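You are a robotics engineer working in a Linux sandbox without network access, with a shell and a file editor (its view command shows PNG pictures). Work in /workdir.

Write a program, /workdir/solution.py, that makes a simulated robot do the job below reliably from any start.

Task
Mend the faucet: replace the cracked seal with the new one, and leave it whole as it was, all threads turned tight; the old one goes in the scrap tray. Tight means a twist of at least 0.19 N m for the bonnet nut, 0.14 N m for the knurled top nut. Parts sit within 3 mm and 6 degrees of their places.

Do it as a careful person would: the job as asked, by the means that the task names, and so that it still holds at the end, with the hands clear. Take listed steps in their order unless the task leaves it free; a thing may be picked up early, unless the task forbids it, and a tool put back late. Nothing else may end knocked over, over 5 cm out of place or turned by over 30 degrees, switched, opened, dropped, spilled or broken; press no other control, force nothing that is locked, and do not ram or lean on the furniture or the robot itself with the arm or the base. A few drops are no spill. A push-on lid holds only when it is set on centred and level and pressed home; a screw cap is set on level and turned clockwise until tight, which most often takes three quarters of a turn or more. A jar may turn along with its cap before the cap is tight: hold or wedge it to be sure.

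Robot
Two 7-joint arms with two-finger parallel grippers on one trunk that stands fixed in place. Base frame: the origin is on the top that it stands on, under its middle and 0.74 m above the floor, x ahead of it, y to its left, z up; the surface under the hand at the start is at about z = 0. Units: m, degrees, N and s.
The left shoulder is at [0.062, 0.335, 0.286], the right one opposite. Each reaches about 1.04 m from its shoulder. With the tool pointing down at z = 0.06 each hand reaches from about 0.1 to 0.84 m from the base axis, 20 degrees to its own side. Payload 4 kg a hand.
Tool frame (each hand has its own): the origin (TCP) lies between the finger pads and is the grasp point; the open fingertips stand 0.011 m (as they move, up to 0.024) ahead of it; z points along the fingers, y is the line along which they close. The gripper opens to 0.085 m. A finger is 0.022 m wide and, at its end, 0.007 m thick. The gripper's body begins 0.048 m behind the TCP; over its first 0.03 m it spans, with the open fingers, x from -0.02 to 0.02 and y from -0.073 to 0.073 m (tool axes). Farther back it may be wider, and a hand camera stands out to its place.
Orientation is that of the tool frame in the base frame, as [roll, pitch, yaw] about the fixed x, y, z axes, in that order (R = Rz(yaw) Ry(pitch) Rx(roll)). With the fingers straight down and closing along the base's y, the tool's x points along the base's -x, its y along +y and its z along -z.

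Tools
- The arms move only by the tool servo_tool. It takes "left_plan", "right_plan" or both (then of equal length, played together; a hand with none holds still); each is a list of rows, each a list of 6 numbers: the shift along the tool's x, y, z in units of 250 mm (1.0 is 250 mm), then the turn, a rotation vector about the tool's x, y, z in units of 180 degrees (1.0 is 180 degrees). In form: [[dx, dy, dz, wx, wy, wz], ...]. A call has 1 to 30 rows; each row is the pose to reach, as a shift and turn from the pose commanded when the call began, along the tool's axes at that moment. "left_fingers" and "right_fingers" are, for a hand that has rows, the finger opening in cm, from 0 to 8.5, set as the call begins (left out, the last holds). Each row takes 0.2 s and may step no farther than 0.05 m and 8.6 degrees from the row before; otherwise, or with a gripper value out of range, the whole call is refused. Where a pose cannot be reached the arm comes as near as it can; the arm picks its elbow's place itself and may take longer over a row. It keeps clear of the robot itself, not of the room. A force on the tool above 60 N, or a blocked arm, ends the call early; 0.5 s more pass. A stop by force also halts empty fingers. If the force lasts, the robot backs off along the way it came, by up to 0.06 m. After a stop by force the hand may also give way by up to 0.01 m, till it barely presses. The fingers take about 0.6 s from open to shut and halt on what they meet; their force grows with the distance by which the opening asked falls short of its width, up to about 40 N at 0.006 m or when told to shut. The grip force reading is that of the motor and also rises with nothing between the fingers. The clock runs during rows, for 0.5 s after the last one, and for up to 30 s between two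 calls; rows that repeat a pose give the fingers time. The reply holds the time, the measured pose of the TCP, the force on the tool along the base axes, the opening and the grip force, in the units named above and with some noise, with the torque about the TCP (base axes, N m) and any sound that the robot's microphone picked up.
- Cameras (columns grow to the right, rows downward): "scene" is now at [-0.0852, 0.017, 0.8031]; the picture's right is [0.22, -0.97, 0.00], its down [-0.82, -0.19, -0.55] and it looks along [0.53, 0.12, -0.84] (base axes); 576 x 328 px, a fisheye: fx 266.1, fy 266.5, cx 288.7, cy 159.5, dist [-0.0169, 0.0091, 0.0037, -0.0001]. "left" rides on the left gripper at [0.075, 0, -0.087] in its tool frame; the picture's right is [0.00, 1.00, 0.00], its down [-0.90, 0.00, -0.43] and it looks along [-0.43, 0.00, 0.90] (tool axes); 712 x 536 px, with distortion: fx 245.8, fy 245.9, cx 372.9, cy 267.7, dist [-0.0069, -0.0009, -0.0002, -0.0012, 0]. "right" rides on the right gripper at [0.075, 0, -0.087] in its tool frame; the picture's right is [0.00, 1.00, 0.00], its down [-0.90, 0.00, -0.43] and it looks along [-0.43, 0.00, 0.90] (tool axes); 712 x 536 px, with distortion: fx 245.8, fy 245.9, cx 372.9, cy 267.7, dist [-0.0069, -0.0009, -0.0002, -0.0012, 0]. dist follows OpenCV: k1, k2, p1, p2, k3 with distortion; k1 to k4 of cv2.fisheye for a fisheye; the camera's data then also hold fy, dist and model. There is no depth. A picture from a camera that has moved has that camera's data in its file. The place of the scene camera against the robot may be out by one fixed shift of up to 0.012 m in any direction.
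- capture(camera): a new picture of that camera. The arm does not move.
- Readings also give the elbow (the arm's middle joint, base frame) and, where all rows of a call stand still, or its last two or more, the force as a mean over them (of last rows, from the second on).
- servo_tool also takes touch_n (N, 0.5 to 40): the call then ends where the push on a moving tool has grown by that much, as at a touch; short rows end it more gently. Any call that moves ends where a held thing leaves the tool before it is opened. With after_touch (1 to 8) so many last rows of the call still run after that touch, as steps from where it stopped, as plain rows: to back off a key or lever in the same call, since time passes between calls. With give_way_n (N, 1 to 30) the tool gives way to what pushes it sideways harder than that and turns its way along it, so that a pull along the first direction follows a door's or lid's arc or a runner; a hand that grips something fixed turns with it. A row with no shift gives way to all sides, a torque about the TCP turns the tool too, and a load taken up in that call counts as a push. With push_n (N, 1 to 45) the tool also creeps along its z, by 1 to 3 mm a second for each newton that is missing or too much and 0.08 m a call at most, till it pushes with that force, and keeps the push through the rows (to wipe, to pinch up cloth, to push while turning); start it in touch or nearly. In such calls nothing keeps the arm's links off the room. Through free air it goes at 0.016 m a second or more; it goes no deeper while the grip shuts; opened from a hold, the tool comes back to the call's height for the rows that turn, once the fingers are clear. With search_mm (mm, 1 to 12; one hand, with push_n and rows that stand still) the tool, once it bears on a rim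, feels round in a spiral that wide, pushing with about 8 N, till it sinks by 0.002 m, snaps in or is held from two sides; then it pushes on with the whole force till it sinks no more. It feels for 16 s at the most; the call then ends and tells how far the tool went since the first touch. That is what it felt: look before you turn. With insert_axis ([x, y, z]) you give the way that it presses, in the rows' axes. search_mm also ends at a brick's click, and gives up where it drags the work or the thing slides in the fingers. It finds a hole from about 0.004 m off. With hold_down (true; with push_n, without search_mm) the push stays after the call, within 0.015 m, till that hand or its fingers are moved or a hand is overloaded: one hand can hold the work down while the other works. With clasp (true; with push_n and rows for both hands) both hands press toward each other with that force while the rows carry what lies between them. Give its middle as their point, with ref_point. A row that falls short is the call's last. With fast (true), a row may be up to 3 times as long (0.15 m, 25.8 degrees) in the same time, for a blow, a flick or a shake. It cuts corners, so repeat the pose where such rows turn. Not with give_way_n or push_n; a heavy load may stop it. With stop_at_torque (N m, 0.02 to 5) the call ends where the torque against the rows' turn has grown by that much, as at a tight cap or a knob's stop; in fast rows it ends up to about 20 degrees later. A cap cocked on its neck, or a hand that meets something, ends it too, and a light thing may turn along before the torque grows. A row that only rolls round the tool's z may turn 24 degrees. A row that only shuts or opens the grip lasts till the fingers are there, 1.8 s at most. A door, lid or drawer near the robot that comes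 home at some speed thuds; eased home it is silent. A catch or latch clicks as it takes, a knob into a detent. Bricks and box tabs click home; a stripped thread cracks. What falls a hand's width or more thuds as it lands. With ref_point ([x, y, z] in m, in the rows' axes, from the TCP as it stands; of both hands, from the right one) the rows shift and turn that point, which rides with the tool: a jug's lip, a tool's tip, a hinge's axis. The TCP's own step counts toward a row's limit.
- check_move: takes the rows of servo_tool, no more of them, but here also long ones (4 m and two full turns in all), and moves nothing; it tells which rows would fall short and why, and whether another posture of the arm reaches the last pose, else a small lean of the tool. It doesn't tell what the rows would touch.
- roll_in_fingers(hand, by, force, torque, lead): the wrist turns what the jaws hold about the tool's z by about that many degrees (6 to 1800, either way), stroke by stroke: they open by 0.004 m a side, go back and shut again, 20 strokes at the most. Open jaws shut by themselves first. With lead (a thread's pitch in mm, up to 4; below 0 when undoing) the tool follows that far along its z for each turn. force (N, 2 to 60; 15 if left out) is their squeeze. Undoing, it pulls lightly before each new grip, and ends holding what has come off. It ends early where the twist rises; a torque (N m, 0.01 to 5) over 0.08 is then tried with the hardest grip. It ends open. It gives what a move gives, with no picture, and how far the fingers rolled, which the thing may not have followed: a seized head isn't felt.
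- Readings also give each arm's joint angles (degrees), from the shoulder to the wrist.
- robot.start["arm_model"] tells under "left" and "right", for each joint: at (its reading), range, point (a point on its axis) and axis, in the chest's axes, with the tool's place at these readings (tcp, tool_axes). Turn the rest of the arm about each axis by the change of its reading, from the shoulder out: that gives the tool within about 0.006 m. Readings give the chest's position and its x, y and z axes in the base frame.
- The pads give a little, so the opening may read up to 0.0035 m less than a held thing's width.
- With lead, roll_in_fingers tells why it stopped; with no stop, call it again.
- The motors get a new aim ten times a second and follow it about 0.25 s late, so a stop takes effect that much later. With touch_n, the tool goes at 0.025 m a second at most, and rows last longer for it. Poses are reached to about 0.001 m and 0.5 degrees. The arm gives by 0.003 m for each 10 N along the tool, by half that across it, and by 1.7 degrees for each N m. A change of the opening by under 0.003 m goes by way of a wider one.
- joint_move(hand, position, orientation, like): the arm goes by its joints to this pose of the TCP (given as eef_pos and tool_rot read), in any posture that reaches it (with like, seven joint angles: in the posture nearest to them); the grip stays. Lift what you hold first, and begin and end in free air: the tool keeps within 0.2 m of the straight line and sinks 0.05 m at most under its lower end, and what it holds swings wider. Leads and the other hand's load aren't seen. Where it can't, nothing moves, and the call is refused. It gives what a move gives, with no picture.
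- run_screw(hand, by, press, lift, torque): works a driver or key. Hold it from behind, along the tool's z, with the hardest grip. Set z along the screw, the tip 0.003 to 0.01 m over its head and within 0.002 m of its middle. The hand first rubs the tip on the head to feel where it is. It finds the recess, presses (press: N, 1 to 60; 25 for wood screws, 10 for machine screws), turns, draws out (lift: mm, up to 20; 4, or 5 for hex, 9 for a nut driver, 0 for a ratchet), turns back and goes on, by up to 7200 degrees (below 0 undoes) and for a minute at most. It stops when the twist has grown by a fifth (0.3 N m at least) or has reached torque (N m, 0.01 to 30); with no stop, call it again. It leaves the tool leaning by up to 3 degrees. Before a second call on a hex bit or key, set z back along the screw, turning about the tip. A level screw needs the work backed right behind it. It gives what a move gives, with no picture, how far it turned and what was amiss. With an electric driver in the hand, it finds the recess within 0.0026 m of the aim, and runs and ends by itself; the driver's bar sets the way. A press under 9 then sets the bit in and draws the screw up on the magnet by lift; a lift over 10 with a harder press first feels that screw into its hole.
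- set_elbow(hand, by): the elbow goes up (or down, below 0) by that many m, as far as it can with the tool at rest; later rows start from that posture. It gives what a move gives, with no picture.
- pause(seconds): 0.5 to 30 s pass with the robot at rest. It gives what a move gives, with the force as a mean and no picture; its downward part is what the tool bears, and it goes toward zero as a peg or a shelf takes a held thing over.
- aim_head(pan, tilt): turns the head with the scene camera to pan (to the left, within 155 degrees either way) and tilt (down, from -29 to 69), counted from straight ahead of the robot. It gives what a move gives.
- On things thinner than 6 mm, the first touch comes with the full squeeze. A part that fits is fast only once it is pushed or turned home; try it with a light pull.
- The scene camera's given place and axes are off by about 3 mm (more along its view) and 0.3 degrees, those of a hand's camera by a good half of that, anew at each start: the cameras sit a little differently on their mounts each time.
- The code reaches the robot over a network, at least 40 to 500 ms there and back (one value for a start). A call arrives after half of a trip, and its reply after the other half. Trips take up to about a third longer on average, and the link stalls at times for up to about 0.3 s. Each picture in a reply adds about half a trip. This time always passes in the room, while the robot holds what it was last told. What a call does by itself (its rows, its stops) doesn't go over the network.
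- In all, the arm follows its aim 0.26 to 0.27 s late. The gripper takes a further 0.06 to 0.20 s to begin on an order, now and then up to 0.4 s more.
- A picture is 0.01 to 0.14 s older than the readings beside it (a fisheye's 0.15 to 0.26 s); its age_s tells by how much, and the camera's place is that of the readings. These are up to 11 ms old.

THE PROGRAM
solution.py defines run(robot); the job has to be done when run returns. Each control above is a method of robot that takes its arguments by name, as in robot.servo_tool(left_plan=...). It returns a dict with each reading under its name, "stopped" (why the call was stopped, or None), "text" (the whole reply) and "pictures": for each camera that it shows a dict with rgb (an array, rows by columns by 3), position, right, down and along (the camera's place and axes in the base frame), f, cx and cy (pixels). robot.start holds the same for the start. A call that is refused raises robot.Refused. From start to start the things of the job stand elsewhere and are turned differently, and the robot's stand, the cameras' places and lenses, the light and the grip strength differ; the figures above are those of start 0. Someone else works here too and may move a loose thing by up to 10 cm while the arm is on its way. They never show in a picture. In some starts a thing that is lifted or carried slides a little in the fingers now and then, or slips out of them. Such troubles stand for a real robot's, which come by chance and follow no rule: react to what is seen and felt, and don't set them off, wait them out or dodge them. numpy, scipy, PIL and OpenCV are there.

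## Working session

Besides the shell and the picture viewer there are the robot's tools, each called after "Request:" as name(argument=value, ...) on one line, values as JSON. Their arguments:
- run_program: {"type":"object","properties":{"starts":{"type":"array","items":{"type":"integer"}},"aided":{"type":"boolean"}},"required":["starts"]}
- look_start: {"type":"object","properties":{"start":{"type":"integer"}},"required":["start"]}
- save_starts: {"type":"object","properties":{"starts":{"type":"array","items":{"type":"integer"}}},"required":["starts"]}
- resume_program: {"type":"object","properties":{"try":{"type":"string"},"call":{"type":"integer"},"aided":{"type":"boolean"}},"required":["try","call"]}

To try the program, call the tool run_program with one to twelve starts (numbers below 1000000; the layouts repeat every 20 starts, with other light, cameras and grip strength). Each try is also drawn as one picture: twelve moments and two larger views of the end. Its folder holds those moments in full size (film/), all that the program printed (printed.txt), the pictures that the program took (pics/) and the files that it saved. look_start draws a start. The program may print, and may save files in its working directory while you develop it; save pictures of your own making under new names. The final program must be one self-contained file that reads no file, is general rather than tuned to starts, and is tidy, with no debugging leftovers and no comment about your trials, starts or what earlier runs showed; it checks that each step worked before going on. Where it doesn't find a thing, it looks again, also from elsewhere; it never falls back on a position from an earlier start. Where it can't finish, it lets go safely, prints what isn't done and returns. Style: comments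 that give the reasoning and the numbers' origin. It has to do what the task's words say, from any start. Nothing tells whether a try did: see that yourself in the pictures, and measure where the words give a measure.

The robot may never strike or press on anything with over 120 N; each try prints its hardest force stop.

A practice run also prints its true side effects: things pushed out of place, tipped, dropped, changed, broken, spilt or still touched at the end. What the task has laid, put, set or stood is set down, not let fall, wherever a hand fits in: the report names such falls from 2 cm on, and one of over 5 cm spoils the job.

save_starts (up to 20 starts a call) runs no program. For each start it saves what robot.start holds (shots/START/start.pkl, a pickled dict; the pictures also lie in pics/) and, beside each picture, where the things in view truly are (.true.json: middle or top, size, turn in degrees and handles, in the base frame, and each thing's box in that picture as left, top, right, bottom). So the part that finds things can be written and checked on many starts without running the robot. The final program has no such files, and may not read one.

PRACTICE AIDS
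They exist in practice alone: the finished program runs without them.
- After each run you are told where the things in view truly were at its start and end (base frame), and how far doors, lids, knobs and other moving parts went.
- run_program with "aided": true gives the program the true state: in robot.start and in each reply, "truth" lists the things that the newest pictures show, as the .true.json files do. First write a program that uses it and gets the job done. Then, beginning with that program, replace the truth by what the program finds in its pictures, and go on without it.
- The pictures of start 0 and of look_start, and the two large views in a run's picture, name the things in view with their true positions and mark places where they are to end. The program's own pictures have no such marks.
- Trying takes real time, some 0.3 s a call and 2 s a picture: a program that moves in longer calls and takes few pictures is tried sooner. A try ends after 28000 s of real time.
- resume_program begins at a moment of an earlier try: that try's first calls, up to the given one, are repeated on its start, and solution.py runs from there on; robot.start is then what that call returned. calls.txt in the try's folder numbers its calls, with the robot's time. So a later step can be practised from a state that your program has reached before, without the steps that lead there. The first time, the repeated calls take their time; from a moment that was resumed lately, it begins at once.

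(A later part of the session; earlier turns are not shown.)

```bash
cd /workdir; wc -l src/*.py; cat dev/build.sh; cat src/a_core.py
```

```text
  300 src/a_core.py
  174 src/b_see.py
  256 src/c_bench.py
  159 src/d_eyes.py
  255 src/e_hand.py
  295 src/f_job.py
 1439 total
#!/bin/bash
# build.sh [final | extra.py]
cd /workdir
if [ "$1" = final ]; then cat src/[a-f]_*.py > solution.py; else cat src/[a-f]_*.py dev/tail.py $1 > solution.py; fi
python3 -m py_compile solution.py && wc -l solution.py
"""Mend the faucet: take it apart, swap the cracked seal for the new one, build it up again.

The left hand does the work. Things are found by fitting their shapes to pictures; the close fits
and the threads go by touch. A part that slips or is moved is looked for and fetched again.
"""
import copy
import itertools
from contextlib import suppress
from dataclasses import dataclass
from functools import cache, cached_property

import cv2
import numpy as np
from scipy import ndimage
from scipy.spatial.transform import Rotation

UP = np.array([0.0, 0.0, 1.0])


class Mishap(Exception):
    """A step has gone wrong, and may work when it is tried again."""


class Trouble(Exception):
    """Something that the program cannot put right."""


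# ---------------------------------------------------------------- geometry
# A pose is a pair: a position and a rotation matrix. Angles are in degrees.

def expm(w):
    return Rotation.from_rotvec(w, degrees=True).as_matrix()


def logm(R):
    return Rotation.from_matrix(R).as_rotvec(degrees=True)


def rot_x(angle):
    return expm([angle, 0, 0])


def rot_y(angle):
    return expm([0, angle, 0])


def rot_z(angle):
    return expm([0, 0, angle])


def compose(a, b):
    return a[0] + a[1] @ b[0], a[1] @ b[1]


def inverse(pose):
    return -pose[1].T @ pose[0], pose[1].T


def placed(points, pose):
    return pose[0] + points @ pose[1].T


def unit(v):
    return v / (np.linalg.norm(v, axis=-1, keepdims=True) + 1e-12)


def wrap(angle):
    return (angle + 180) % 360 - 180


def bearing(v):
    return np.degrees(np.arctan2(v[1], v[0]))


def slant(v):
    """The angle between a unit vector and straight up."""
    return np.degrees(np.arccos(np.clip(v[2], -1, 1)))


def apart(a, b):
    """The distance as seen from above."""
    return np.linalg.norm(a[..., :2] - b[..., :2], axis=-1)


def at_height(p, z):
    return np.array([p[0], p[1], z])


def grid(centre, reach, step):
    ticks = np.arange(-reach, reach + step / 2, step)
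    return centre + np.stack([*np.meshgrid(ticks, ticks), np.zeros((len(ticks),) * 2)], -1)


def corners(*sides):
    return np.array(list(itertools.product(*sides)))


def pointing(yaw, tilt=0.0):
    """Tool axes for fingers that point down. The hand's camera looks along `yaw`.
    A tilt swings the fingers toward that yaw and so lowers the camera; below 0 it raises it."""
    return rot_z(yaw) @ rot_y(-tilt) @ np.diag([-1.0, 1.0, -1.0])


def yaw_of(R):
    return np.degrees(np.arctan2(-R[0, 1], R[1, 1]))


def way_out(R):
    """The way in which open fingers leave a part: as steeply up as the plane of the pads allows."""
    return unit(UP - R[2, 1] * R[:, 1])


def straight(start, p, R=None, step=0.045):
    """Poses in even steps, each within a row's limits (0.05 m, 8.6 degrees)."""
    p0, R0 = start
    R = R0 if R is None else R
    turn = wrap(yaw_of(R) - yaw_of(R0))
    lean = logm(R0.T @ rot_z(-turn) @ R)
    n = int(max(1, np.ceil(np.linalg.norm(p - p0) / step), np.ceil((abs(turn) + np.linalg.norm(lean)) / 8.3)))
    return [(p0 + (p - p0) * t, rot_z(turn * t) @ R0 @ expm(lean * t)) for t in np.arange(1, n + 1) / n]


def rolled(start, angle):
    """Poses that only roll about the tool's z; such a row may turn 24 degrees."""
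    n = int(max(1, np.ceil(abs(angle) / 23.5)))
    return [(start[0], start[1] @ rot_z(angle * t)) for t in np.arange(1, n + 1) / n]


# ---------------------------------------------------------------- the arm

# Each move ends about 0.5 mm and 0.15 degrees (one sigma) off its aim.
WOBBLE = np.diag([0.0005 ** 2] * 3 + [0.15 ** 2] * 3)
WRIST_BEHIND = 0.31           # from the TCP, in the arm's model
WRIST_REACH = (0.26, 0.705)   # from the shoulder, with the elbow well inside its range
WRIST_ROLL = 165              # either way; any farther, and the arm swings its elbow to make up for it
CARRY = 0.19                  # TCP height at which the hand and a small part clear the faucet's top (0.137)


def tip_ahead(width):
    """How far the fingertips stand ahead of the TCP. They ride on links of 57 mm,
    which gives the stated 11 mm when open and 24 mm when nearly shut."""
    return np.sqrt(0.0571 ** 2 - (width / 2 - 0.005) ** 2) - 0.0321


@cache
def hand_points(opening, width):
    """Points all over a hand that shuts from `opening` to `width`, in the tool frame, from its stated measures."""
    half, points = opening / 2, []
    boxes = [(0.009, (-0.011, 0.011), (half, half + 0.007), (-0.02, tip_ahead(width))),   # pad
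             (0.012, (-0.018, 0.018), (half, half + 0.03), (-0.048, -0.022)),             # its links
             (0.009, (-0.022, 0.022), (0, 0.073), (-0.055, -0.048)),                      # palm
             (0.015, (0.045, 0.105), (0, 0.045), (-0.12, -0.075)),                        # camera
             (0.025, (-0.045, 0.045), (0, 0.055), (-0.3, -0.085))]                        # wrist
    for step, *box in boxes:
        points.append(corners(*[np.linspace(low, high, int(np.ceil((high - low) / step)) + 1) for low, high in box]))
    points = np.vstack(points)
    return np.vstack([points, points * [1, -1, 1]])


def hand_outlines(width):
    """The convex pieces of the hand that its own camera sees, in the tool frame."""
    half, tip = width / 2, tip_ahead(width)
    pad = np.vstack([corners((-0.012, 0.012), (half, half + 0.009), (tip - 0.04, tip + 0.001)),
                     corners((-0.012, 0.012), [half + 0.022], [tip - 0.022])])
    links = np.vstack([corners((-0.02, 0.02), (half - 0.002, half + 0.026), [tip - 0.038]),
                       corners((-0.02, 0.02), (0.005, 0.07), [-0.065])])
    palm = corners((-0.025, 0.025), (-0.045, 0.045), (-0.065, -0.049))
    return [palm, pad, links, pad * [1, -1, 1], links * [1, -1, 1]]


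class Arm:
    """Moves one hand to poses given in the base frame.

    servo_tool counts rows from the commanded pose, which is not reported. It is carried
    along here as `aim`, and a Kalman filter ties it to the readings whenever the hand is free.
    """

    def __init__(self, robot, side):
        self.robot, self.side = robot, side
        start = robot.start
        self.shoulder = start["chest position"] + np.array(start["chest axes"]).T @ start["arm_model"][side]["point"][1]
        self.note(start)
        self.aim, self.doubt = (self.pos, self.rot), WOBBLE.copy()
        self.hold = None

    def note(self, reply):
        def reading(name):
            return np.array(reply[f"{self.side}_{name}"], float)
        self.pos, self.force, self.torque = reading("eef_pos"), reading("wrist_force"), reading("torque")
        self.rot = Rotation.from_euler("xyz", reading("tool_rot"), degrees=True).as_matrix()
        self.width = float(reading("width"))
        self.last_joint = reading("joint angles")[6] * np.sign(self.shoulder[1])  # the right arm reads mirrored

    def rows(self, poses):
        p0, R0 = self.aim
        rows = [[*map(float, R0.T @ (p - p0) / 0.25), *map(float, logm(R0.T @ R) / 180)] for p, R in poses]
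        return {f"{self.side}_plan": rows}

    def follow_aim(self, poses, stop, bound):
        """Works out the commanded pose after a call."""
        p, R = poses[-1]
        shift = p - self.aim[0]
        if stop and "row's line" in stop and np.linalg.norm(shift) > 1e-4:
            # After a touch the command stays on the path, as far along as the tool got.
            along = unit(shift)
            p, R = min(poses, key=lambda pose: np.linalg.norm(pose[0] - self.pos))
            p = p + along * ((self.pos - p) @ along)
            self.doubt[:3, :3] += np.outer(along, along) * 0.001 ** 2
        elif stop:
            p, R, self.doubt = self.pos, self.rot, WOBBLE.copy()
        else:
            spread = np.eye(6)
            spread[:3, 3:] = -np.cross(np.eye(3), np.radians(shift))
            self.doubt = spread @ self.doubt @ spread.T + WOBBLE * (0.02 + np.linalg.norm(shift))
            if not bound and np.linalg.norm(self.force) < 3.2:  # the spout weighs 2 N
                error = np.r_[self.pos - p, logm(self.rot @ R.T)]
                if np.linalg.norm(error[:3]) > 0.003 or np.linalg.norm(error[3:]) > 1:
                    self.doubt += 4 * np.diag(error ** 2)
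                gain = self.doubt @ np.linalg.inv(self.doubt + WOBBLE)
                fix, self.doubt = gain @ error, self.doubt - gain @ self.doubt
                p, R = p + fix[:3], expm(fix[3:]) @ R
        self.aim = (p, R)

    def play(self, poses, fingers=None, rest=1, bound=False, **guards):
        """Runs the poses, then `rest` still rows, and says whether one of the guards ended them early.
        `bound` says that the hand holds something fixed, which pulls it off its aim."""
        poses = poses + poses[-1:] * rest
        poses, later = poses[:30], poses[30:]
        opening = {} if fingers is None else {f"{self.side}_fingers": round(100 * fingers, 2)}
        reply = self.robot.servo_tool(**self.rows(poses), **opening, **guards)
        self.note(reply)
        stop = reply["stopped"] or ("the pose is out of reach" if "out of reach" in reply["text"] else "")
        self.follow_aim(poses, stop, bound or bool(later))
        if self.hold and self.width < self.hold.width - 0.004:
            self.hold.part.lose(self.pos)
            self.hold = None
            raise Mishap("it has slipped out of the fingers")
        if stop and not guards or "left the tool" in stop:
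            raise Mishap(stop)
        return bool(stop) or bool(later) and self.play(later, None, 0, bound, **guards)

    def move(self, p, R=None, step=0.045, **options):
        return self.play(straight(self.aim, p, R, step), **options)

    def rise(self, z, **options):
        return self.move(at_height(self.aim[0], z), **options)

    def grip(self, opening):
        self.play([self.aim], opening, rest=0, bound=True)

    def winding_at(self, p, R):
        """How far the wrist is rolled from its middle in this pose; with the elbow up, its last joint's angle."""
        return wrap(180 - yaw_of(R) + bearing(p - self.shoulder))

    def winding(self):
        return self.last_joint + wrap(self.winding_at(*self.aim) - self.last_joint)

    def yaw_for(self, p, winding):
        return 180 + bearing(p - self.shoulder) - winding

    def drawn_in(self, p):
        """The point nearest to p, at its height, where the hand can stand upright."""
        outward = at_height(p - self.shoulder, 0)
        above = p[2] + WRIST_BEHIND - self.shoulder[2]
        least, most = np.sqrt(np.maximum(0, np.square(WRIST_REACH) - above ** 2)) + [0.001, -0.001]
        return p - outward + unit(outward) * np.clip(np.linalg.norm(outward), least, most)

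    def route(self, p, R):
        """Poses that lead to this one. For a large turn the hand stands upright, swings along with
        the arm, and rolls at the goal, the way round that keeps the wrist within its range."""
        p0, R0 = self.aim
        turn = wrap(yaw_of(R) - yaw_of(R0))
        swing = wrap(bearing(p - self.shoulder) - bearing(p0 - self.shoulder))
        lean = max(slant(-R0[:, 2]), slant(-R[:, 2]))
        if abs(self.winding() + swing - turn) < 180 and abs(turn) < (100 if lean < 30 else 45):
            return straight(self.aim, p, R)
        poses = straight(self.aim, self.drawn_in(p0), pointing(yaw_of(R0)))
        poses += straight(poses[-1], self.drawn_in(p), pointing(yaw_of(R0) + swing))
        poses += rolled(poses[-1], self.winding_at(p, R) - self.winding())
        return poses + straight(poses[-1], p, R)

    def spans(self, p, R):
        """A quick guess whether the arm gets to this pose, and to the one at carrying height over it."""
        above = at_height(p, max(p[2], CARRY))
        spans = [np.linalg.norm(q - WRIST_BEHIND * R[:, 2] - self.shoulder) for q in (above, p)]
        return WRIST_REACH[0] < min(spans) and max(spans) < WRIST_REACH[1] and abs(self.winding_at(p, R)) < WRIST_ROLL

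    def reaches(self, p, R):
        above = at_height(p, max(p[2], CARRY))
        poses = self.route(above, R)[2::3][:28] + [(above, R), (p, R)]
        return "fall short" not in self.robot.check_move(**self.rows(poses))["text"]

    def travel(self, p, R, **options):
        self.play(self.route(p, R), **options)

    def relax(self):
        """Stands the hand upright, with the wrist in its middle and the elbow up."""
        p = self.drawn_in(self.aim[0])
        self.travel(p, pointing(self.yaw_for(p, 0)))
        self.note(self.robot.set_elbow(hand=self.side, by=0.3))
```

```bash
cd /workdir; cat src/b_see.py src/c_bench.py
```

```text
# ---------------------------------------------------------------- pictures

# Colours as (log red/green, log blue/green), counted from the table's: that cancels light and colour cast.
TINTS = {"table": (0, 0), "wood": (0.38, -0.19), "red": (0.95, -0.05), "yellow": (0.28, -0.66), "grey": (0.14, 0.15)}
# Greys are told apart by their brightness, as the log of its ratio to the table's.
SHADES = {"light": (-0.35, 9), "dark": (-9, 0.1)}


def sample(image, pixels):
    """The image's values at these (column, row) pairs, interpolated; 0 outside."""
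    flat = pixels.reshape(-1, 2)
    padded = np.zeros((len(flat) // 1024 + 1, 1024, 2), np.float32)
    padded.reshape(-1, 2)[:len(flat)] = flat
    values = cv2.remap(image, padded, None, cv2.INTER_LINEAR).reshape(-1, *image.shape[2:])
    return values[:len(flat)].reshape(pixels.shape[:-1] + image.shape[2:])


class Picture:
    """A picture, its camera, and how much each pixel looks like each material."""

    def __init__(self, shot, ground, hidden=()):
        """`ground` are points of which a good part lie on the bare table; `hidden` are outlines to leave out."""
        self.position = np.array(shot["position"])
        self.axes = np.array([shot["right"], shot["down"], shot["along"]])
        self.focal = np.array([shot["f"], shot["fy"]])
        self.centre = np.array([shot["cx"], shot["cy"]]) - 0.5  # counted from the first pixel's middle, not its corner
        self.lens, self.fisheye = np.array(shot["dist"]), shot["model"] == "fisheye"
        self.usable = np.ones(shot["rgb"].shape[:2], np.float32)
        self.usable = self.without(hidden).usable
        # The 6 grey levels keep the noise of dark pixels from showing as colour.
        red, green, blue = np.log(cv2.GaussianBlur(shot["rgb"].astype(np.float32), (0, 0), 0.6) + 6).transpose(2, 0, 1)
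        self.colour = np.dstack([red - green, blue - green, green])
        self.colour -= self.table_colour(ground)
        distances = np.array([np.hypot(self.colour[..., 0] - u, self.colour[..., 1] - v) for u, v in TINTS.values()])
        odds = np.exp((distances.min(0) - distances) / 0.04)
        self.looks = dict(zip(TINTS, odds / odds.sum(0)))
        for name, (low, high) in SHADES.items():
            inside = np.minimum(self.colour[..., 2] - low, high - self.colour[..., 2])
            self.looks[name] = self.looks["grey"] * np.clip(inside / 0.3 + 0.5, 0, 1)

    def table_colour(self, ground):
        """The table is the greenest thing in the room."""
        seen = self.at(self.colour, ground)[self.shows(ground)]
        if not len(seen):
            raise Mishap("the picture shows no table")
        greenness = -seen[:, :2].sum(1)
        first = np.median(seen[greenness >= np.percentile(greenness, 75)], 0)
        off = np.linalg.norm((seen - first)[:, :2], axis=1)
        return np.median(seen[off <= off.min() + 0.08], 0)

    def project(self, points):
        x, y, z = np.moveaxis((points - self.position) @ self.axes.T, -1, 0)
        x, y, k = x / np.maximum(z, 0.01), y / np.maximum(z, 0.01), self.lens
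        if self.fisheye:
            angle = np.arctan(np.hypot(x, y) + 1e-9)
            scale = angle * np.polyval([*k[::-1], 1], angle ** 2) / np.tan(angle)
            return np.stack([x * scale, y * scale], -1) * self.focal + self.centre
        r2 = np.minimum(x * x + y * y, 5)  # beyond the picture's corners the polynomial would fold back
        scale = 1 + r2 * (k[0] + r2 * (k[1] + r2 * k[4])) + 2 * (k[2] * y + k[3] * x)
        return np.stack([x * scale + k[3] * r2, y * scale + k[2] * r2], -1) * self.focal + self.centre

    def at(self, image, points):
        return sample(image, self.project(points))

    def shows(self, points):
        return self.at(self.usable, points) > 0.99

    def shows_bare(self, points):
        """The table's tint varies by 0.03 from place to place, and shadows only darken it."""
        colour = self.at(self.colour, points)
        return self.shows(points) & (np.hypot(colour[..., 0], colour[..., 1]) < 0.085) & (colour[..., 2] < 0.5)

    def without(self, outlines):
        """This picture, less what lies within the convex outline of each set of points."""
        rest = copy.copy(self)
        rest.usable = self.usable.copy()
        for points in outlines:
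            if ((points - self.position) @ self.axes[2]).min() > 0.005:
                cv2.fillConvexPoly(rest.usable, cv2.convexHull(self.project(points).round().astype(np.int32)), 0)
        return rest


# ---------------------------------------------------------------- shapes, and where they fit a picture
# A mesh is a stack of rings of points, in m; the functions that make them take mm.

def lathe(profile, facets=24):
    """A turned part from its (radius, height), counted anticlockwise round its section."""
    angles = (np.arange(facets) + 0.5) * 2 * np.pi / facets
    return np.array([[(r * np.cos(a), r * np.sin(a), z) for a in angles] for r, z in profile]) / 1000


def sleeve(outer, inner, height):
    return lathe([(inner, 0), (outer, 0), (outer, height), (inner, height), (inner, 0), (outer, 0)])


def block(length, width, height):
    return lathe([(0, 0), (1, 0), (1, height), (0, height)], 4) * [length / 2 ** 0.5, width / 2 ** 0.5, 1]


def pipe(path, radius):
    """A pipe along these (x, z), shut at its far end."""
    path = np.array([(x, 0, z) for x, z in path]) / 1000
    circle = lathe([(radius, 0)], 12)[0]
    rings = [p + np.outer(circle[:, 0], np.cross([0, 1, 0], along)) + circle * [0, 1, 0]
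             for p, along in zip(path, unit(np.gradient(path, axis=0)))]
    return np.array(rings + [np.tile(path[-1], (len(circle), 1))])


class Shape:
    """A thing's look, and points on the edges of its meshes with the normals of the faces that meet there."""

    def __init__(self, look, *meshes):
        edges, rows = [], []
        for rings in meshes:
            turned = np.roll(rings, -1, 1)
            faces = unit(np.cross(turned[1:] - rings[:-1], rings[1:] - turned[:-1]))
            edges.append(np.stack([rings[:-1], rings[1:], faces, np.roll(faces, 1, 1)], 2).reshape(-1, 4, 3))
            edges.append(np.stack([rings[1:-1], turned[1:-1], faces[:-1], faces[1:]], 2).reshape(-1, 4, 3))
        for a, b, one, other in np.vstack(edges):
            n = int(np.ceil(np.linalg.norm(b - a) / 0.007))
            if one @ other < 0.999:
                rows += [(a + (b - a) * (k + 0.5) / n, (b - a) / n, one, other) for k in range(n)]
        self.points, self.runs, self.one, self.other = np.moveaxis(np.array(rows), 1, 0)
        self.look, self.middle = look, self.points.mean(0)
        self.sharp = (self.one * self.other).sum(1) < 0.8

    def match(self, picture, feet, turns, span):
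        """For each pose: (agreement, length), summed over the edges that the picture should show.

        Pixels `span` to either side of an edge should differ, and along the outline the inner one
        should have the thing's look and the outer one not. Each of the two counts up to 1.
        """
        eyes = np.einsum("nij,ni->nj", turns, picture.position - feet)
        faced = [eyes @ normals.T > (normals * self.points).sum(1) for normals in (self.one, self.other)]
        pose, edge = np.nonzero((faced[0] != faced[1]) | (faced[0] & self.sharp))
        outline = faced[0][pose, edge] != faced[1][pose, edge]
        sight = eyes[pose] - self.points[edge]
        across = np.cross(self.runs[edge], unit(sight))
        length = np.linalg.norm(across, axis=1)
        outward = np.sign((across * (self.one + self.other)[edge]).sum(1))
        across *= (outward * span * np.linalg.norm(sight, axis=1) / picture.focal[0] / (length + 1e-9))[:, None]
        sides = np.stack([self.points[edge] - across, self.points[edge] + across])
        pixels = picture.project(feet[pose] + np.einsum("nij,snj->sni", turns[pose], sides))
        colours, looks = sample(picture.colour, pixels), sample(picture.looks[self.look], pixels)
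        contrast = np.linalg.norm((colours[0] - colours[1]) * [2, 2, 1], axis=1)
        agreement = contrast / (contrast + 0.3) + outline * (looks[0] - looks[1])
        length *= sample(picture.usable, pixels).min(0) > 0.99
        return np.bincount(pose, agreement * length, len(feet)), np.bincount(pose, length, len(feet))

    def scores(self, pictures, feet, turns, span):
        """The mean agreement; 2 cm of blank edge in each picture keep a mere glimpse from scoring high."""
        found = []
        for k in range(0, len(feet), 500):
            agreement, length = np.sum([self.match(p, feet[k:k + 500], turns[k:k + 500], span) for p in pictures], 0)
            found.append(agreement / (length + 0.02 * len(pictures)))
        return np.concatenate(found)

    def fit(self, pictures, poses, spread, spans=(4, 4, 2.5, 2.5, 1.5, 1.5, 1, 1, 1, 1)):
        """(score, pose) of the best fit near these poses, by a random search that narrows from round to round.
        `spread` is its first width along and about the base's axes."""
        random = np.random.default_rng(0)
        feet, turns = np.reshape(poses[0], (-1, 3)), np.reshape(poses[1], (-1, 3, 3))
        for k, span in enumerate(spans):
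            best = np.argsort(-self.scores(pictures, feet, turns, span))[:max(32 >> k // 2, 3)]
            chosen = np.resize(best, 256)
            steps = random.normal(size=(256, 6)) * spread * 0.72 ** k
            steps[:len(best)] = 0
            middles = feet[chosen] + turns[chosen] @ self.middle + steps[:, :3]
            turns = expm(steps[:, 3:]) @ turns[chosen]
            feet = middles - turns @ self.middle
        scores = self.scores(pictures, feet, turns, spans[-1])
        return scores.max(), (feet[scores.argmax()], turns[scores.argmax()])


# ---------------------------------------------------------------- the faucet and its parts
# The measures come from the hand camera's pictures and from touch.

LEAN = 38.0          # of the hand at a low part: lets the palm pass the stem, and keeps the camera off the table
MOST_LEAN = 66.0     # any more, and the wrist comes too close to the table
THREAD_TURNS = 6     # both nuts
POST = [(0.03, 0.009), (0.019, 0.075), (0.012, 0.083), (0.005, 0.128)]  # (radius, top): flange, body, cartridge, stem
BOARD = Shape("wood", block(220, 90, 6))
BOARD_MIDDLE, BOARD_TOP = -0.04, 0.006   # counted from the post along the spout
TABS = (-0.161, 0.081)                   # that hold the board down
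PEG, PEG_TOP = -0.11, 0.039
TRAY = Shape("yellow", block(118, 98, 26))
TRAY_INSIDE, TRAY_TOP, TRAY_FLOOR = np.array([0.055, 0.045]), 0.026, 0.004
TUBE = [(24, 22), (36, 23), (47, 26), (59, 31), (84, 45), (112, 60), (124, 63), (137, 60), (146, 50), (150, 36), (150, 24)]
TUBE_GRIP = np.array([0.052, 0.0, 0.0235])      # from the spout's foot to the tube, near its centre of mass
TUBE_SLOPE = 24.0
SPOUT_PARKED = (-85, -75, -95, -60, 85, 95, 60) # its turn on the peg, best first: clear of post, tray and the leaning hand
SAG_ON_POST, SAG_ON_PEG = 2.0, 17.5             # its weight tips it as far as the play allows
FOOT_ON_PEG = np.array([-0.0033, 0.0, 0.0128])  # from the peg's place, as it hangs there


@dataclass(eq=False)
class Grasp:
    """Where the hand stands in a part's own frame, and how far it opens to get there."""
    pose: tuple
    opening: float
    width: float


@dataclass(eq=False)
class Hold(Grasp):
    """A grasp as it has turned out; its opening is enough to let go."""
    part: "Part"
    kind: Grasp


@dataclass(eq=False)
class Part:
    """A part of the faucet. Its frame has the origin at its foot, the middle of its underside, and z along its hole."""
    name: str
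    shape: Shape
    width: float              # between the pads
    height: float
    seat: float               # height of the foot when it sits on the faucet
    entry: float              # height of the foot where its hole has to find a close fit
    bite: float = 0.002       # how far above the foot the pads end
    tilt: float = 0.0         # of the hand, which has to lean where the post would meet its palm
    turn: float = None        # where its x points on the faucet, counted from the spout; None if it is round
    rests: tuple = ((0, 0),)  # the ways in which it can lie, as turns about its x and y
    touch: float = 6.0        # N with which it is pushed on; more would shift it in the fingers
    pitch: float = 0.0        # of its thread
    least_twist: float = 0.0  # N m that the task asks for
    on_post: bool = True
    pose: tuple = None        # while it is loose and its place is known
    lost_at: np.ndarray = None
    missed: tuple = ()        # places where the fingers did not find it

    def lose(self, near):
        self.on_post, self.pose, self.lost_at = False, None, at_height(near, 0)

    def rest_turns(self):
        return np.array([rot_y(y) @ rot_x(x) for x, y in self.rests])

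    def standing(self, spot, turn):
        """Its pose when it is turned this way and its lowest point is level with `spot`."""
        return spot - UP * (self.shape.points @ turn[2]).min(), turn

    def rim_grasp(self, yaw, tilt):
        """The pads' lowest corner lies on the part's axis, just above its foot."""
        R = pointing(yaw, tilt)
        lowest = [0.011 * np.sign(tilt), 0, tip_ahead(self.width)]
        return Grasp((self.bite * UP - R @ lowest, R), self.width + 0.016, self.width)

    def tube_grasp(self, yaw, tilt, roll=0):
        """The pads end 16 mm past the tube's middle. A rolled hand opens less, for its lower finger's sake."""
        R = expm(roll * rot_y(-TUBE_SLOPE)[:, 0]) @ pointing(yaw, tilt)
        return Grasp((TUBE_GRIP - R[:, 2] * (tip_ahead(self.width) - 0.016), R), self.width + (0.01 if roll else 0.02), self.width)

    @cached_property
    def work_grasps(self):
        """Those with which it can be taken off the post and put on, best first."""
        if self.name == "spout":
            # Best, the hand leans over the tube. Close to the shoulder the arm cannot fold that far.
            return [self.tube_grasp(0, -25), self.tube_grasp(180, -10), self.tube_grasp(180, 0)]
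        return [self.rim_grasp(yaw, self.tilt) for yaw in ((0,) if self.turn is None else (180, 0))]

    @cached_property
    def other_grasps(self):
        """Those that serve to move or turn it when it lies badly."""
        if self.name == "spout":
            rolls = [0] + [side * roll for roll in (25, 45, 55, 62, 75, 90, 115) for side in (1, -1)]
            stances = ((0, 0), (0, -25), (0, 20), (0, -40), (180, -10), (180, -35))
            return [self.tube_grasp(yaw, tilt, roll) for roll in rolls for yaw, tilt in stances]
        yaws = (0,) if self.turn is None else (180, 0)
        upright = [self.rim_grasp(yaw, tilt) for tilt in (0, -25, LEAN, -45, -55) for yaw in yaws]
        if len(self.rests) == 1:
            return upright
        middle = self.height / 2 * UP
        ways = [(rot_x(180), self.width)] + [(rot_x(side), self.height) for side in (90, -90) if self.turn is not None]
        over = [Grasp(compose((middle - turn @ middle, turn), grasp.pose), grasp.opening, width)
                for turn, width in ways for grasp in upright]
        return upright + sorted(over, key=lambda grasp: slant(-grasp.pose[1][:, 2]))


def make_parts():
    """In the order in which they come off."""
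    any_way = ((0, 0), (0, 90), (0, 180))
    nut = Shape("dark", lathe([(3.5, 3), (3.5, 0), (11.8, 0), (11.8, 17), (0, 17)]))
    lever = Shape("light", lathe([(0, 0), (14.5, 0), (14.5, 15), (12.5, 17), (0, 17)]),
                  lathe([(7.3, 17), (6.3, 17), (6.3, 14)], 4), block(61, 11, 7) + [0.0445, 0, 0.008])
    dome = Shape("light", lathe([(18, 3), (18, 0), (23.5, 0), (23.5, 10), (18.5, 17), (8, 17), (8, 14)]))
    bonnet = Shape("yellow", lathe([(19, 3), (19, 0), (25, 0), (25, 20), (16.5, 20), (16.5, 28), (8, 28), (8, 25)]))
    spout = Shape("light", sleeve(24, 18.7, 34), pipe(TUBE, 9.2))
    parts = [
        Part("top nut", nut, 0.024, 0.017, 0.120, 0.128, 0.0023, rests=any_way, touch=4, pitch=0.001, least_twist=0.14),
        Part("lever", lever, 0.023, 0.017, 0.103, 0.115, turn=90, rests=((0, 0), (90, 0), (-90, 0), (180, 0))),
        Part("dome", dome, 0.048, 0.017, 0.086, 0.093, rests=any_way),
        Part("bonnet nut", bonnet, 0.05, 0.028, 0.0645, 0.076, 0.004, rests=any_way, touch=4, pitch=0.0015, least_twist=0.19),
        Part("glide ring", Shape("light", sleeve(23.5, 18.5, 11)), 0.047, 0.011, 0.053, 0.075, 0.003, LEAN),
        Part("spout", spout, 0.0187, 0.034, 0.019, 0.075, turn=0, rests=((90, 5), (-90, 5)), touch=3.5),
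        Part("cracked seal", Shape("dark", sleeve(24, 18.5, 10)), 0.048, 0.010, 0.009, 0.075, tilt=LEAN),
        Part("new seal", Shape("red", sleeve(24, 18.5, 10)), 0.048, 0.010, 0.009, 0.075, tilt=LEAN, on_post=False),
    ]
    return {part.name: part for part in parts}


# ---------------------------------------------------------------- the table
# Obstacles are upright cylinders: rows of (x, y, radius, height).

ROBOT = np.array([(0, 0, 0.07, 1), (0.06, 0.33, 0.07, 1), (0.06, -0.33, 0.07, 1)])  # its trunk and the arms' feet


def posts(a, b, radius, height):
    n = int(np.linalg.norm(b - a) / max(radius, 0.008)) + 2
    return np.array([(*p[:2], radius, height) for p in np.linspace(a, b, n)])


def pillars(points):
    return np.insert(points[::3], 2, 0.003, axis=1)


def clearance(points, obstacles, most=0.03):
    """The least gap between these points and the obstacles, beside or above them, up to `most`."""
    low, high = points.min(0) - most, points.max(0) + most
    o = obstacles[((obstacles[:, :2] + obstacles[:, 2:3] > low[:2]) & (obstacles[:, :2] - obstacles[:, 2:3] < high[:2])).all(1)]
    points = points[points[:, 2] < o[:, 3].max(initial=0) + most].astype(np.float32)
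    o = o.astype(np.float32)
    beside = np.hypot(points[:, None, 0] - o[:, 0], points[:, None, 1] - o[:, 1]) - o[:, 2]
    return float(np.maximum(beside, points[:, None, 2] - o[:, 3]).min(initial=most))


class Bench:
    """What is known of the table and the things on it."""

    def __init__(self):
        self.parts = make_parts()
        self.axis = self.heading = None   # the faucet's post, and where the spout points
        self.tray = None                  # its pose
        self.outline = None               # of the table top
        self.others = ROBOT               # obstacles that are no part of the job
        self.shunned = []                 # spots that turned out not to be free

    def place(self, ahead, aside=0.0, z=0.0):
        """A point counted from the post: ahead along the spout, aside along the lever."""
        return self.axis + rot_z(self.heading) @ [ahead, aside, z]

    def seat(self, part):
        sag = SAG_ON_POST if part.name == "spout" else 0
        return self.place(0, 0, part.seat), rot_z(self.heading + (part.turn or 0)) @ rot_y(sag)

    def on_peg(self, heading):
        return self.place(PEG) + rot_z(heading) @ FOOT_ON_PEG, rot_z(heading) @ rot_y(SAG_ON_PEG)

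    def in_tray(self, points, margin=0.0):
        return (abs(placed(points, inverse(self.tray))[..., :2]) < TRAY_INSIDE + margin).all(-1)

    def on_board(self, points, margin=0.0):
        local = (points - self.place(BOARD_MIDDLE)) @ rot_z(self.heading)
        return (abs(local[..., :2]) < BOARD.points[:, :2].max(0) + margin).all(-1)

    def floor(self, points, margin=0.0):
        return np.where(self.on_board(points, margin), BOARD_TOP, TRAY_FLOOR * self.in_tray(points))

    def from_edge(self, points):
        """How far these points lie within the table's outline."""
        sides = unit(np.roll(self.outline, -1, 0) - self.outline)
        offsets = points[..., None, :2] - self.outline
        return (sides[:, 0] * offsets[..., 1] - sides[:, 1] * offsets[..., 0]).min(-1)

    def is_open(self, points, margin=0.0):
        """Whether these points are on the table and off all that is no part of the job."""
        good = self.from_edge(points) > margin
        for x, y, radius, _ in self.others:
            good &= np.hypot(points[..., 0] - x, points[..., 1] - y) > radius + margin
        return good

    def bodies(self, without=None):
        """The parts whose place is known, each with the points of its surface."""
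        return [(part, placed(part.shape.points, self.seat(part) if part.on_post else part.pose))
                for part in self.parts.values() if part is not without and (part.on_post or part.pose)]

    def outlines(self, without=None, with_post=True):
        """Known things that hide a part in a picture, or could be taken for it."""
        found = [points for part, points in self.bodies(without) if with_post or not part.on_post]
        found += [placed(block(26, 26, 6).reshape(-1, 3), (self.place(x), rot_z(self.heading))) for x in TABS]
        if with_post:
            found += [self.axis + lathe([(1000 * r, 0), (1000 * r, 1000 * top)]).reshape(-1, 3) for r, top in POST]
        return found

    def obstacles(self, without=None, foot=None):
        """All that the hand has to keep off, less the part it is after and what that part, with its foot there, sits on."""
        at_post, at_peg = (foot is not None and apart(foot, self.place(x)) < 0.015 for x in (0, PEG))
        found = [self.others, [(*self.place(x)[:2], 0.014, 0.006) for x in TABS]]
        found.append([(*self.axis[:2], *level) for level in POST[-1 if at_post else 0:]])
        if not at_peg:
            found.append([(*self.place(PEG)[:2], 0.014, PEG_TOP)])
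        for part, points in self.bodies(without):
            found.append(pillars(points[apart(points, self.axis) > 0.03] if part.on_post and at_post else points))
        rim = placed(np.array([(1, 1, 0), (1, -1, 0), (-1, -1, 0), (-1, 1, 0)]) * [*TRAY_INSIDE + 0.002, 0], self.tray)
        found += [posts(a, b, 0.004, TRAY_TOP) for a, b in zip(rim, np.roll(rim, 1, 0))]
        return np.vstack(found)

    def taken(self, part):
        """Where this part must not be stood: on other things, or where the spout and the leaning hand need room."""
        spout, seal = self.parts["spout"], self.parts["new seal"]
        found = [self.obstacles(part), [(*self.tray[0][:2], 0.08, 1)], posts(self.axis, self.place(0, -0.14), 0.04, 1)]
        found += [posts(self.place(TABS[0], aside), self.place(TABS[1], aside), 0.016, 1) for aside in (-0.03, 0.03)]
        if part is not spout:
            found += [pillars(placed(spout.shape.points, pose)) for pose in (self.seat(spout), self.on_peg(self.heading + SPOUT_PARKED[0]))]
        found += [[(*spot[:2], 0.03, 1)] for spot in self.shunned]
        if seal.pose and part is not seal:
            found.append([(*seal.pose[0][:2], 0.045, 1)])
        return np.vstack(found) * [1, 1, 1, 0] + [0, 0, 0, 1]

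    def has_room(self, points, taken):
        return clearance(points[::4], taken) > 0.02 and self.from_edge(points).min() > 0.04

    def is_put_by(self, part):
        """Whether a loose part is out of the way: on a free spot, or on the peg."""
        if part.name == "spout" and apart(part.pose[0], self.place(PEG)) < 0.01:
            return True
        return self.has_room(placed(part.shape.points, part.pose), self.taken(part))

    def free_spots(self, part, shoulder):
        """Places on the table with room round them, nearest to the faucet first."""
        spots = grid(self.axis, 0.36, 0.015).reshape(-1, 3)
        taken = self.taken(part)
        gap = np.min([apart(spots, thing) - thing[2] for thing in taken], 0)
        from_others = np.min([apart(spots, thing) - thing[2] for thing in self.others], 0)
        inside = self.from_edge(spots)
        good = (gap > part.width / 2 + 0.028) & (inside > 0.07)
        cost = apart(spots, self.axis) + np.maximum(0, 0.13 - inside) + np.maximum(0, 0.16 - from_others)
        cost += 3 * np.maximum(0, abs(apart(spots, shoulder) - 0.47) - 0.12)  # where the hand can lean any way
        return spots[good][np.argsort(cost[good])]
```

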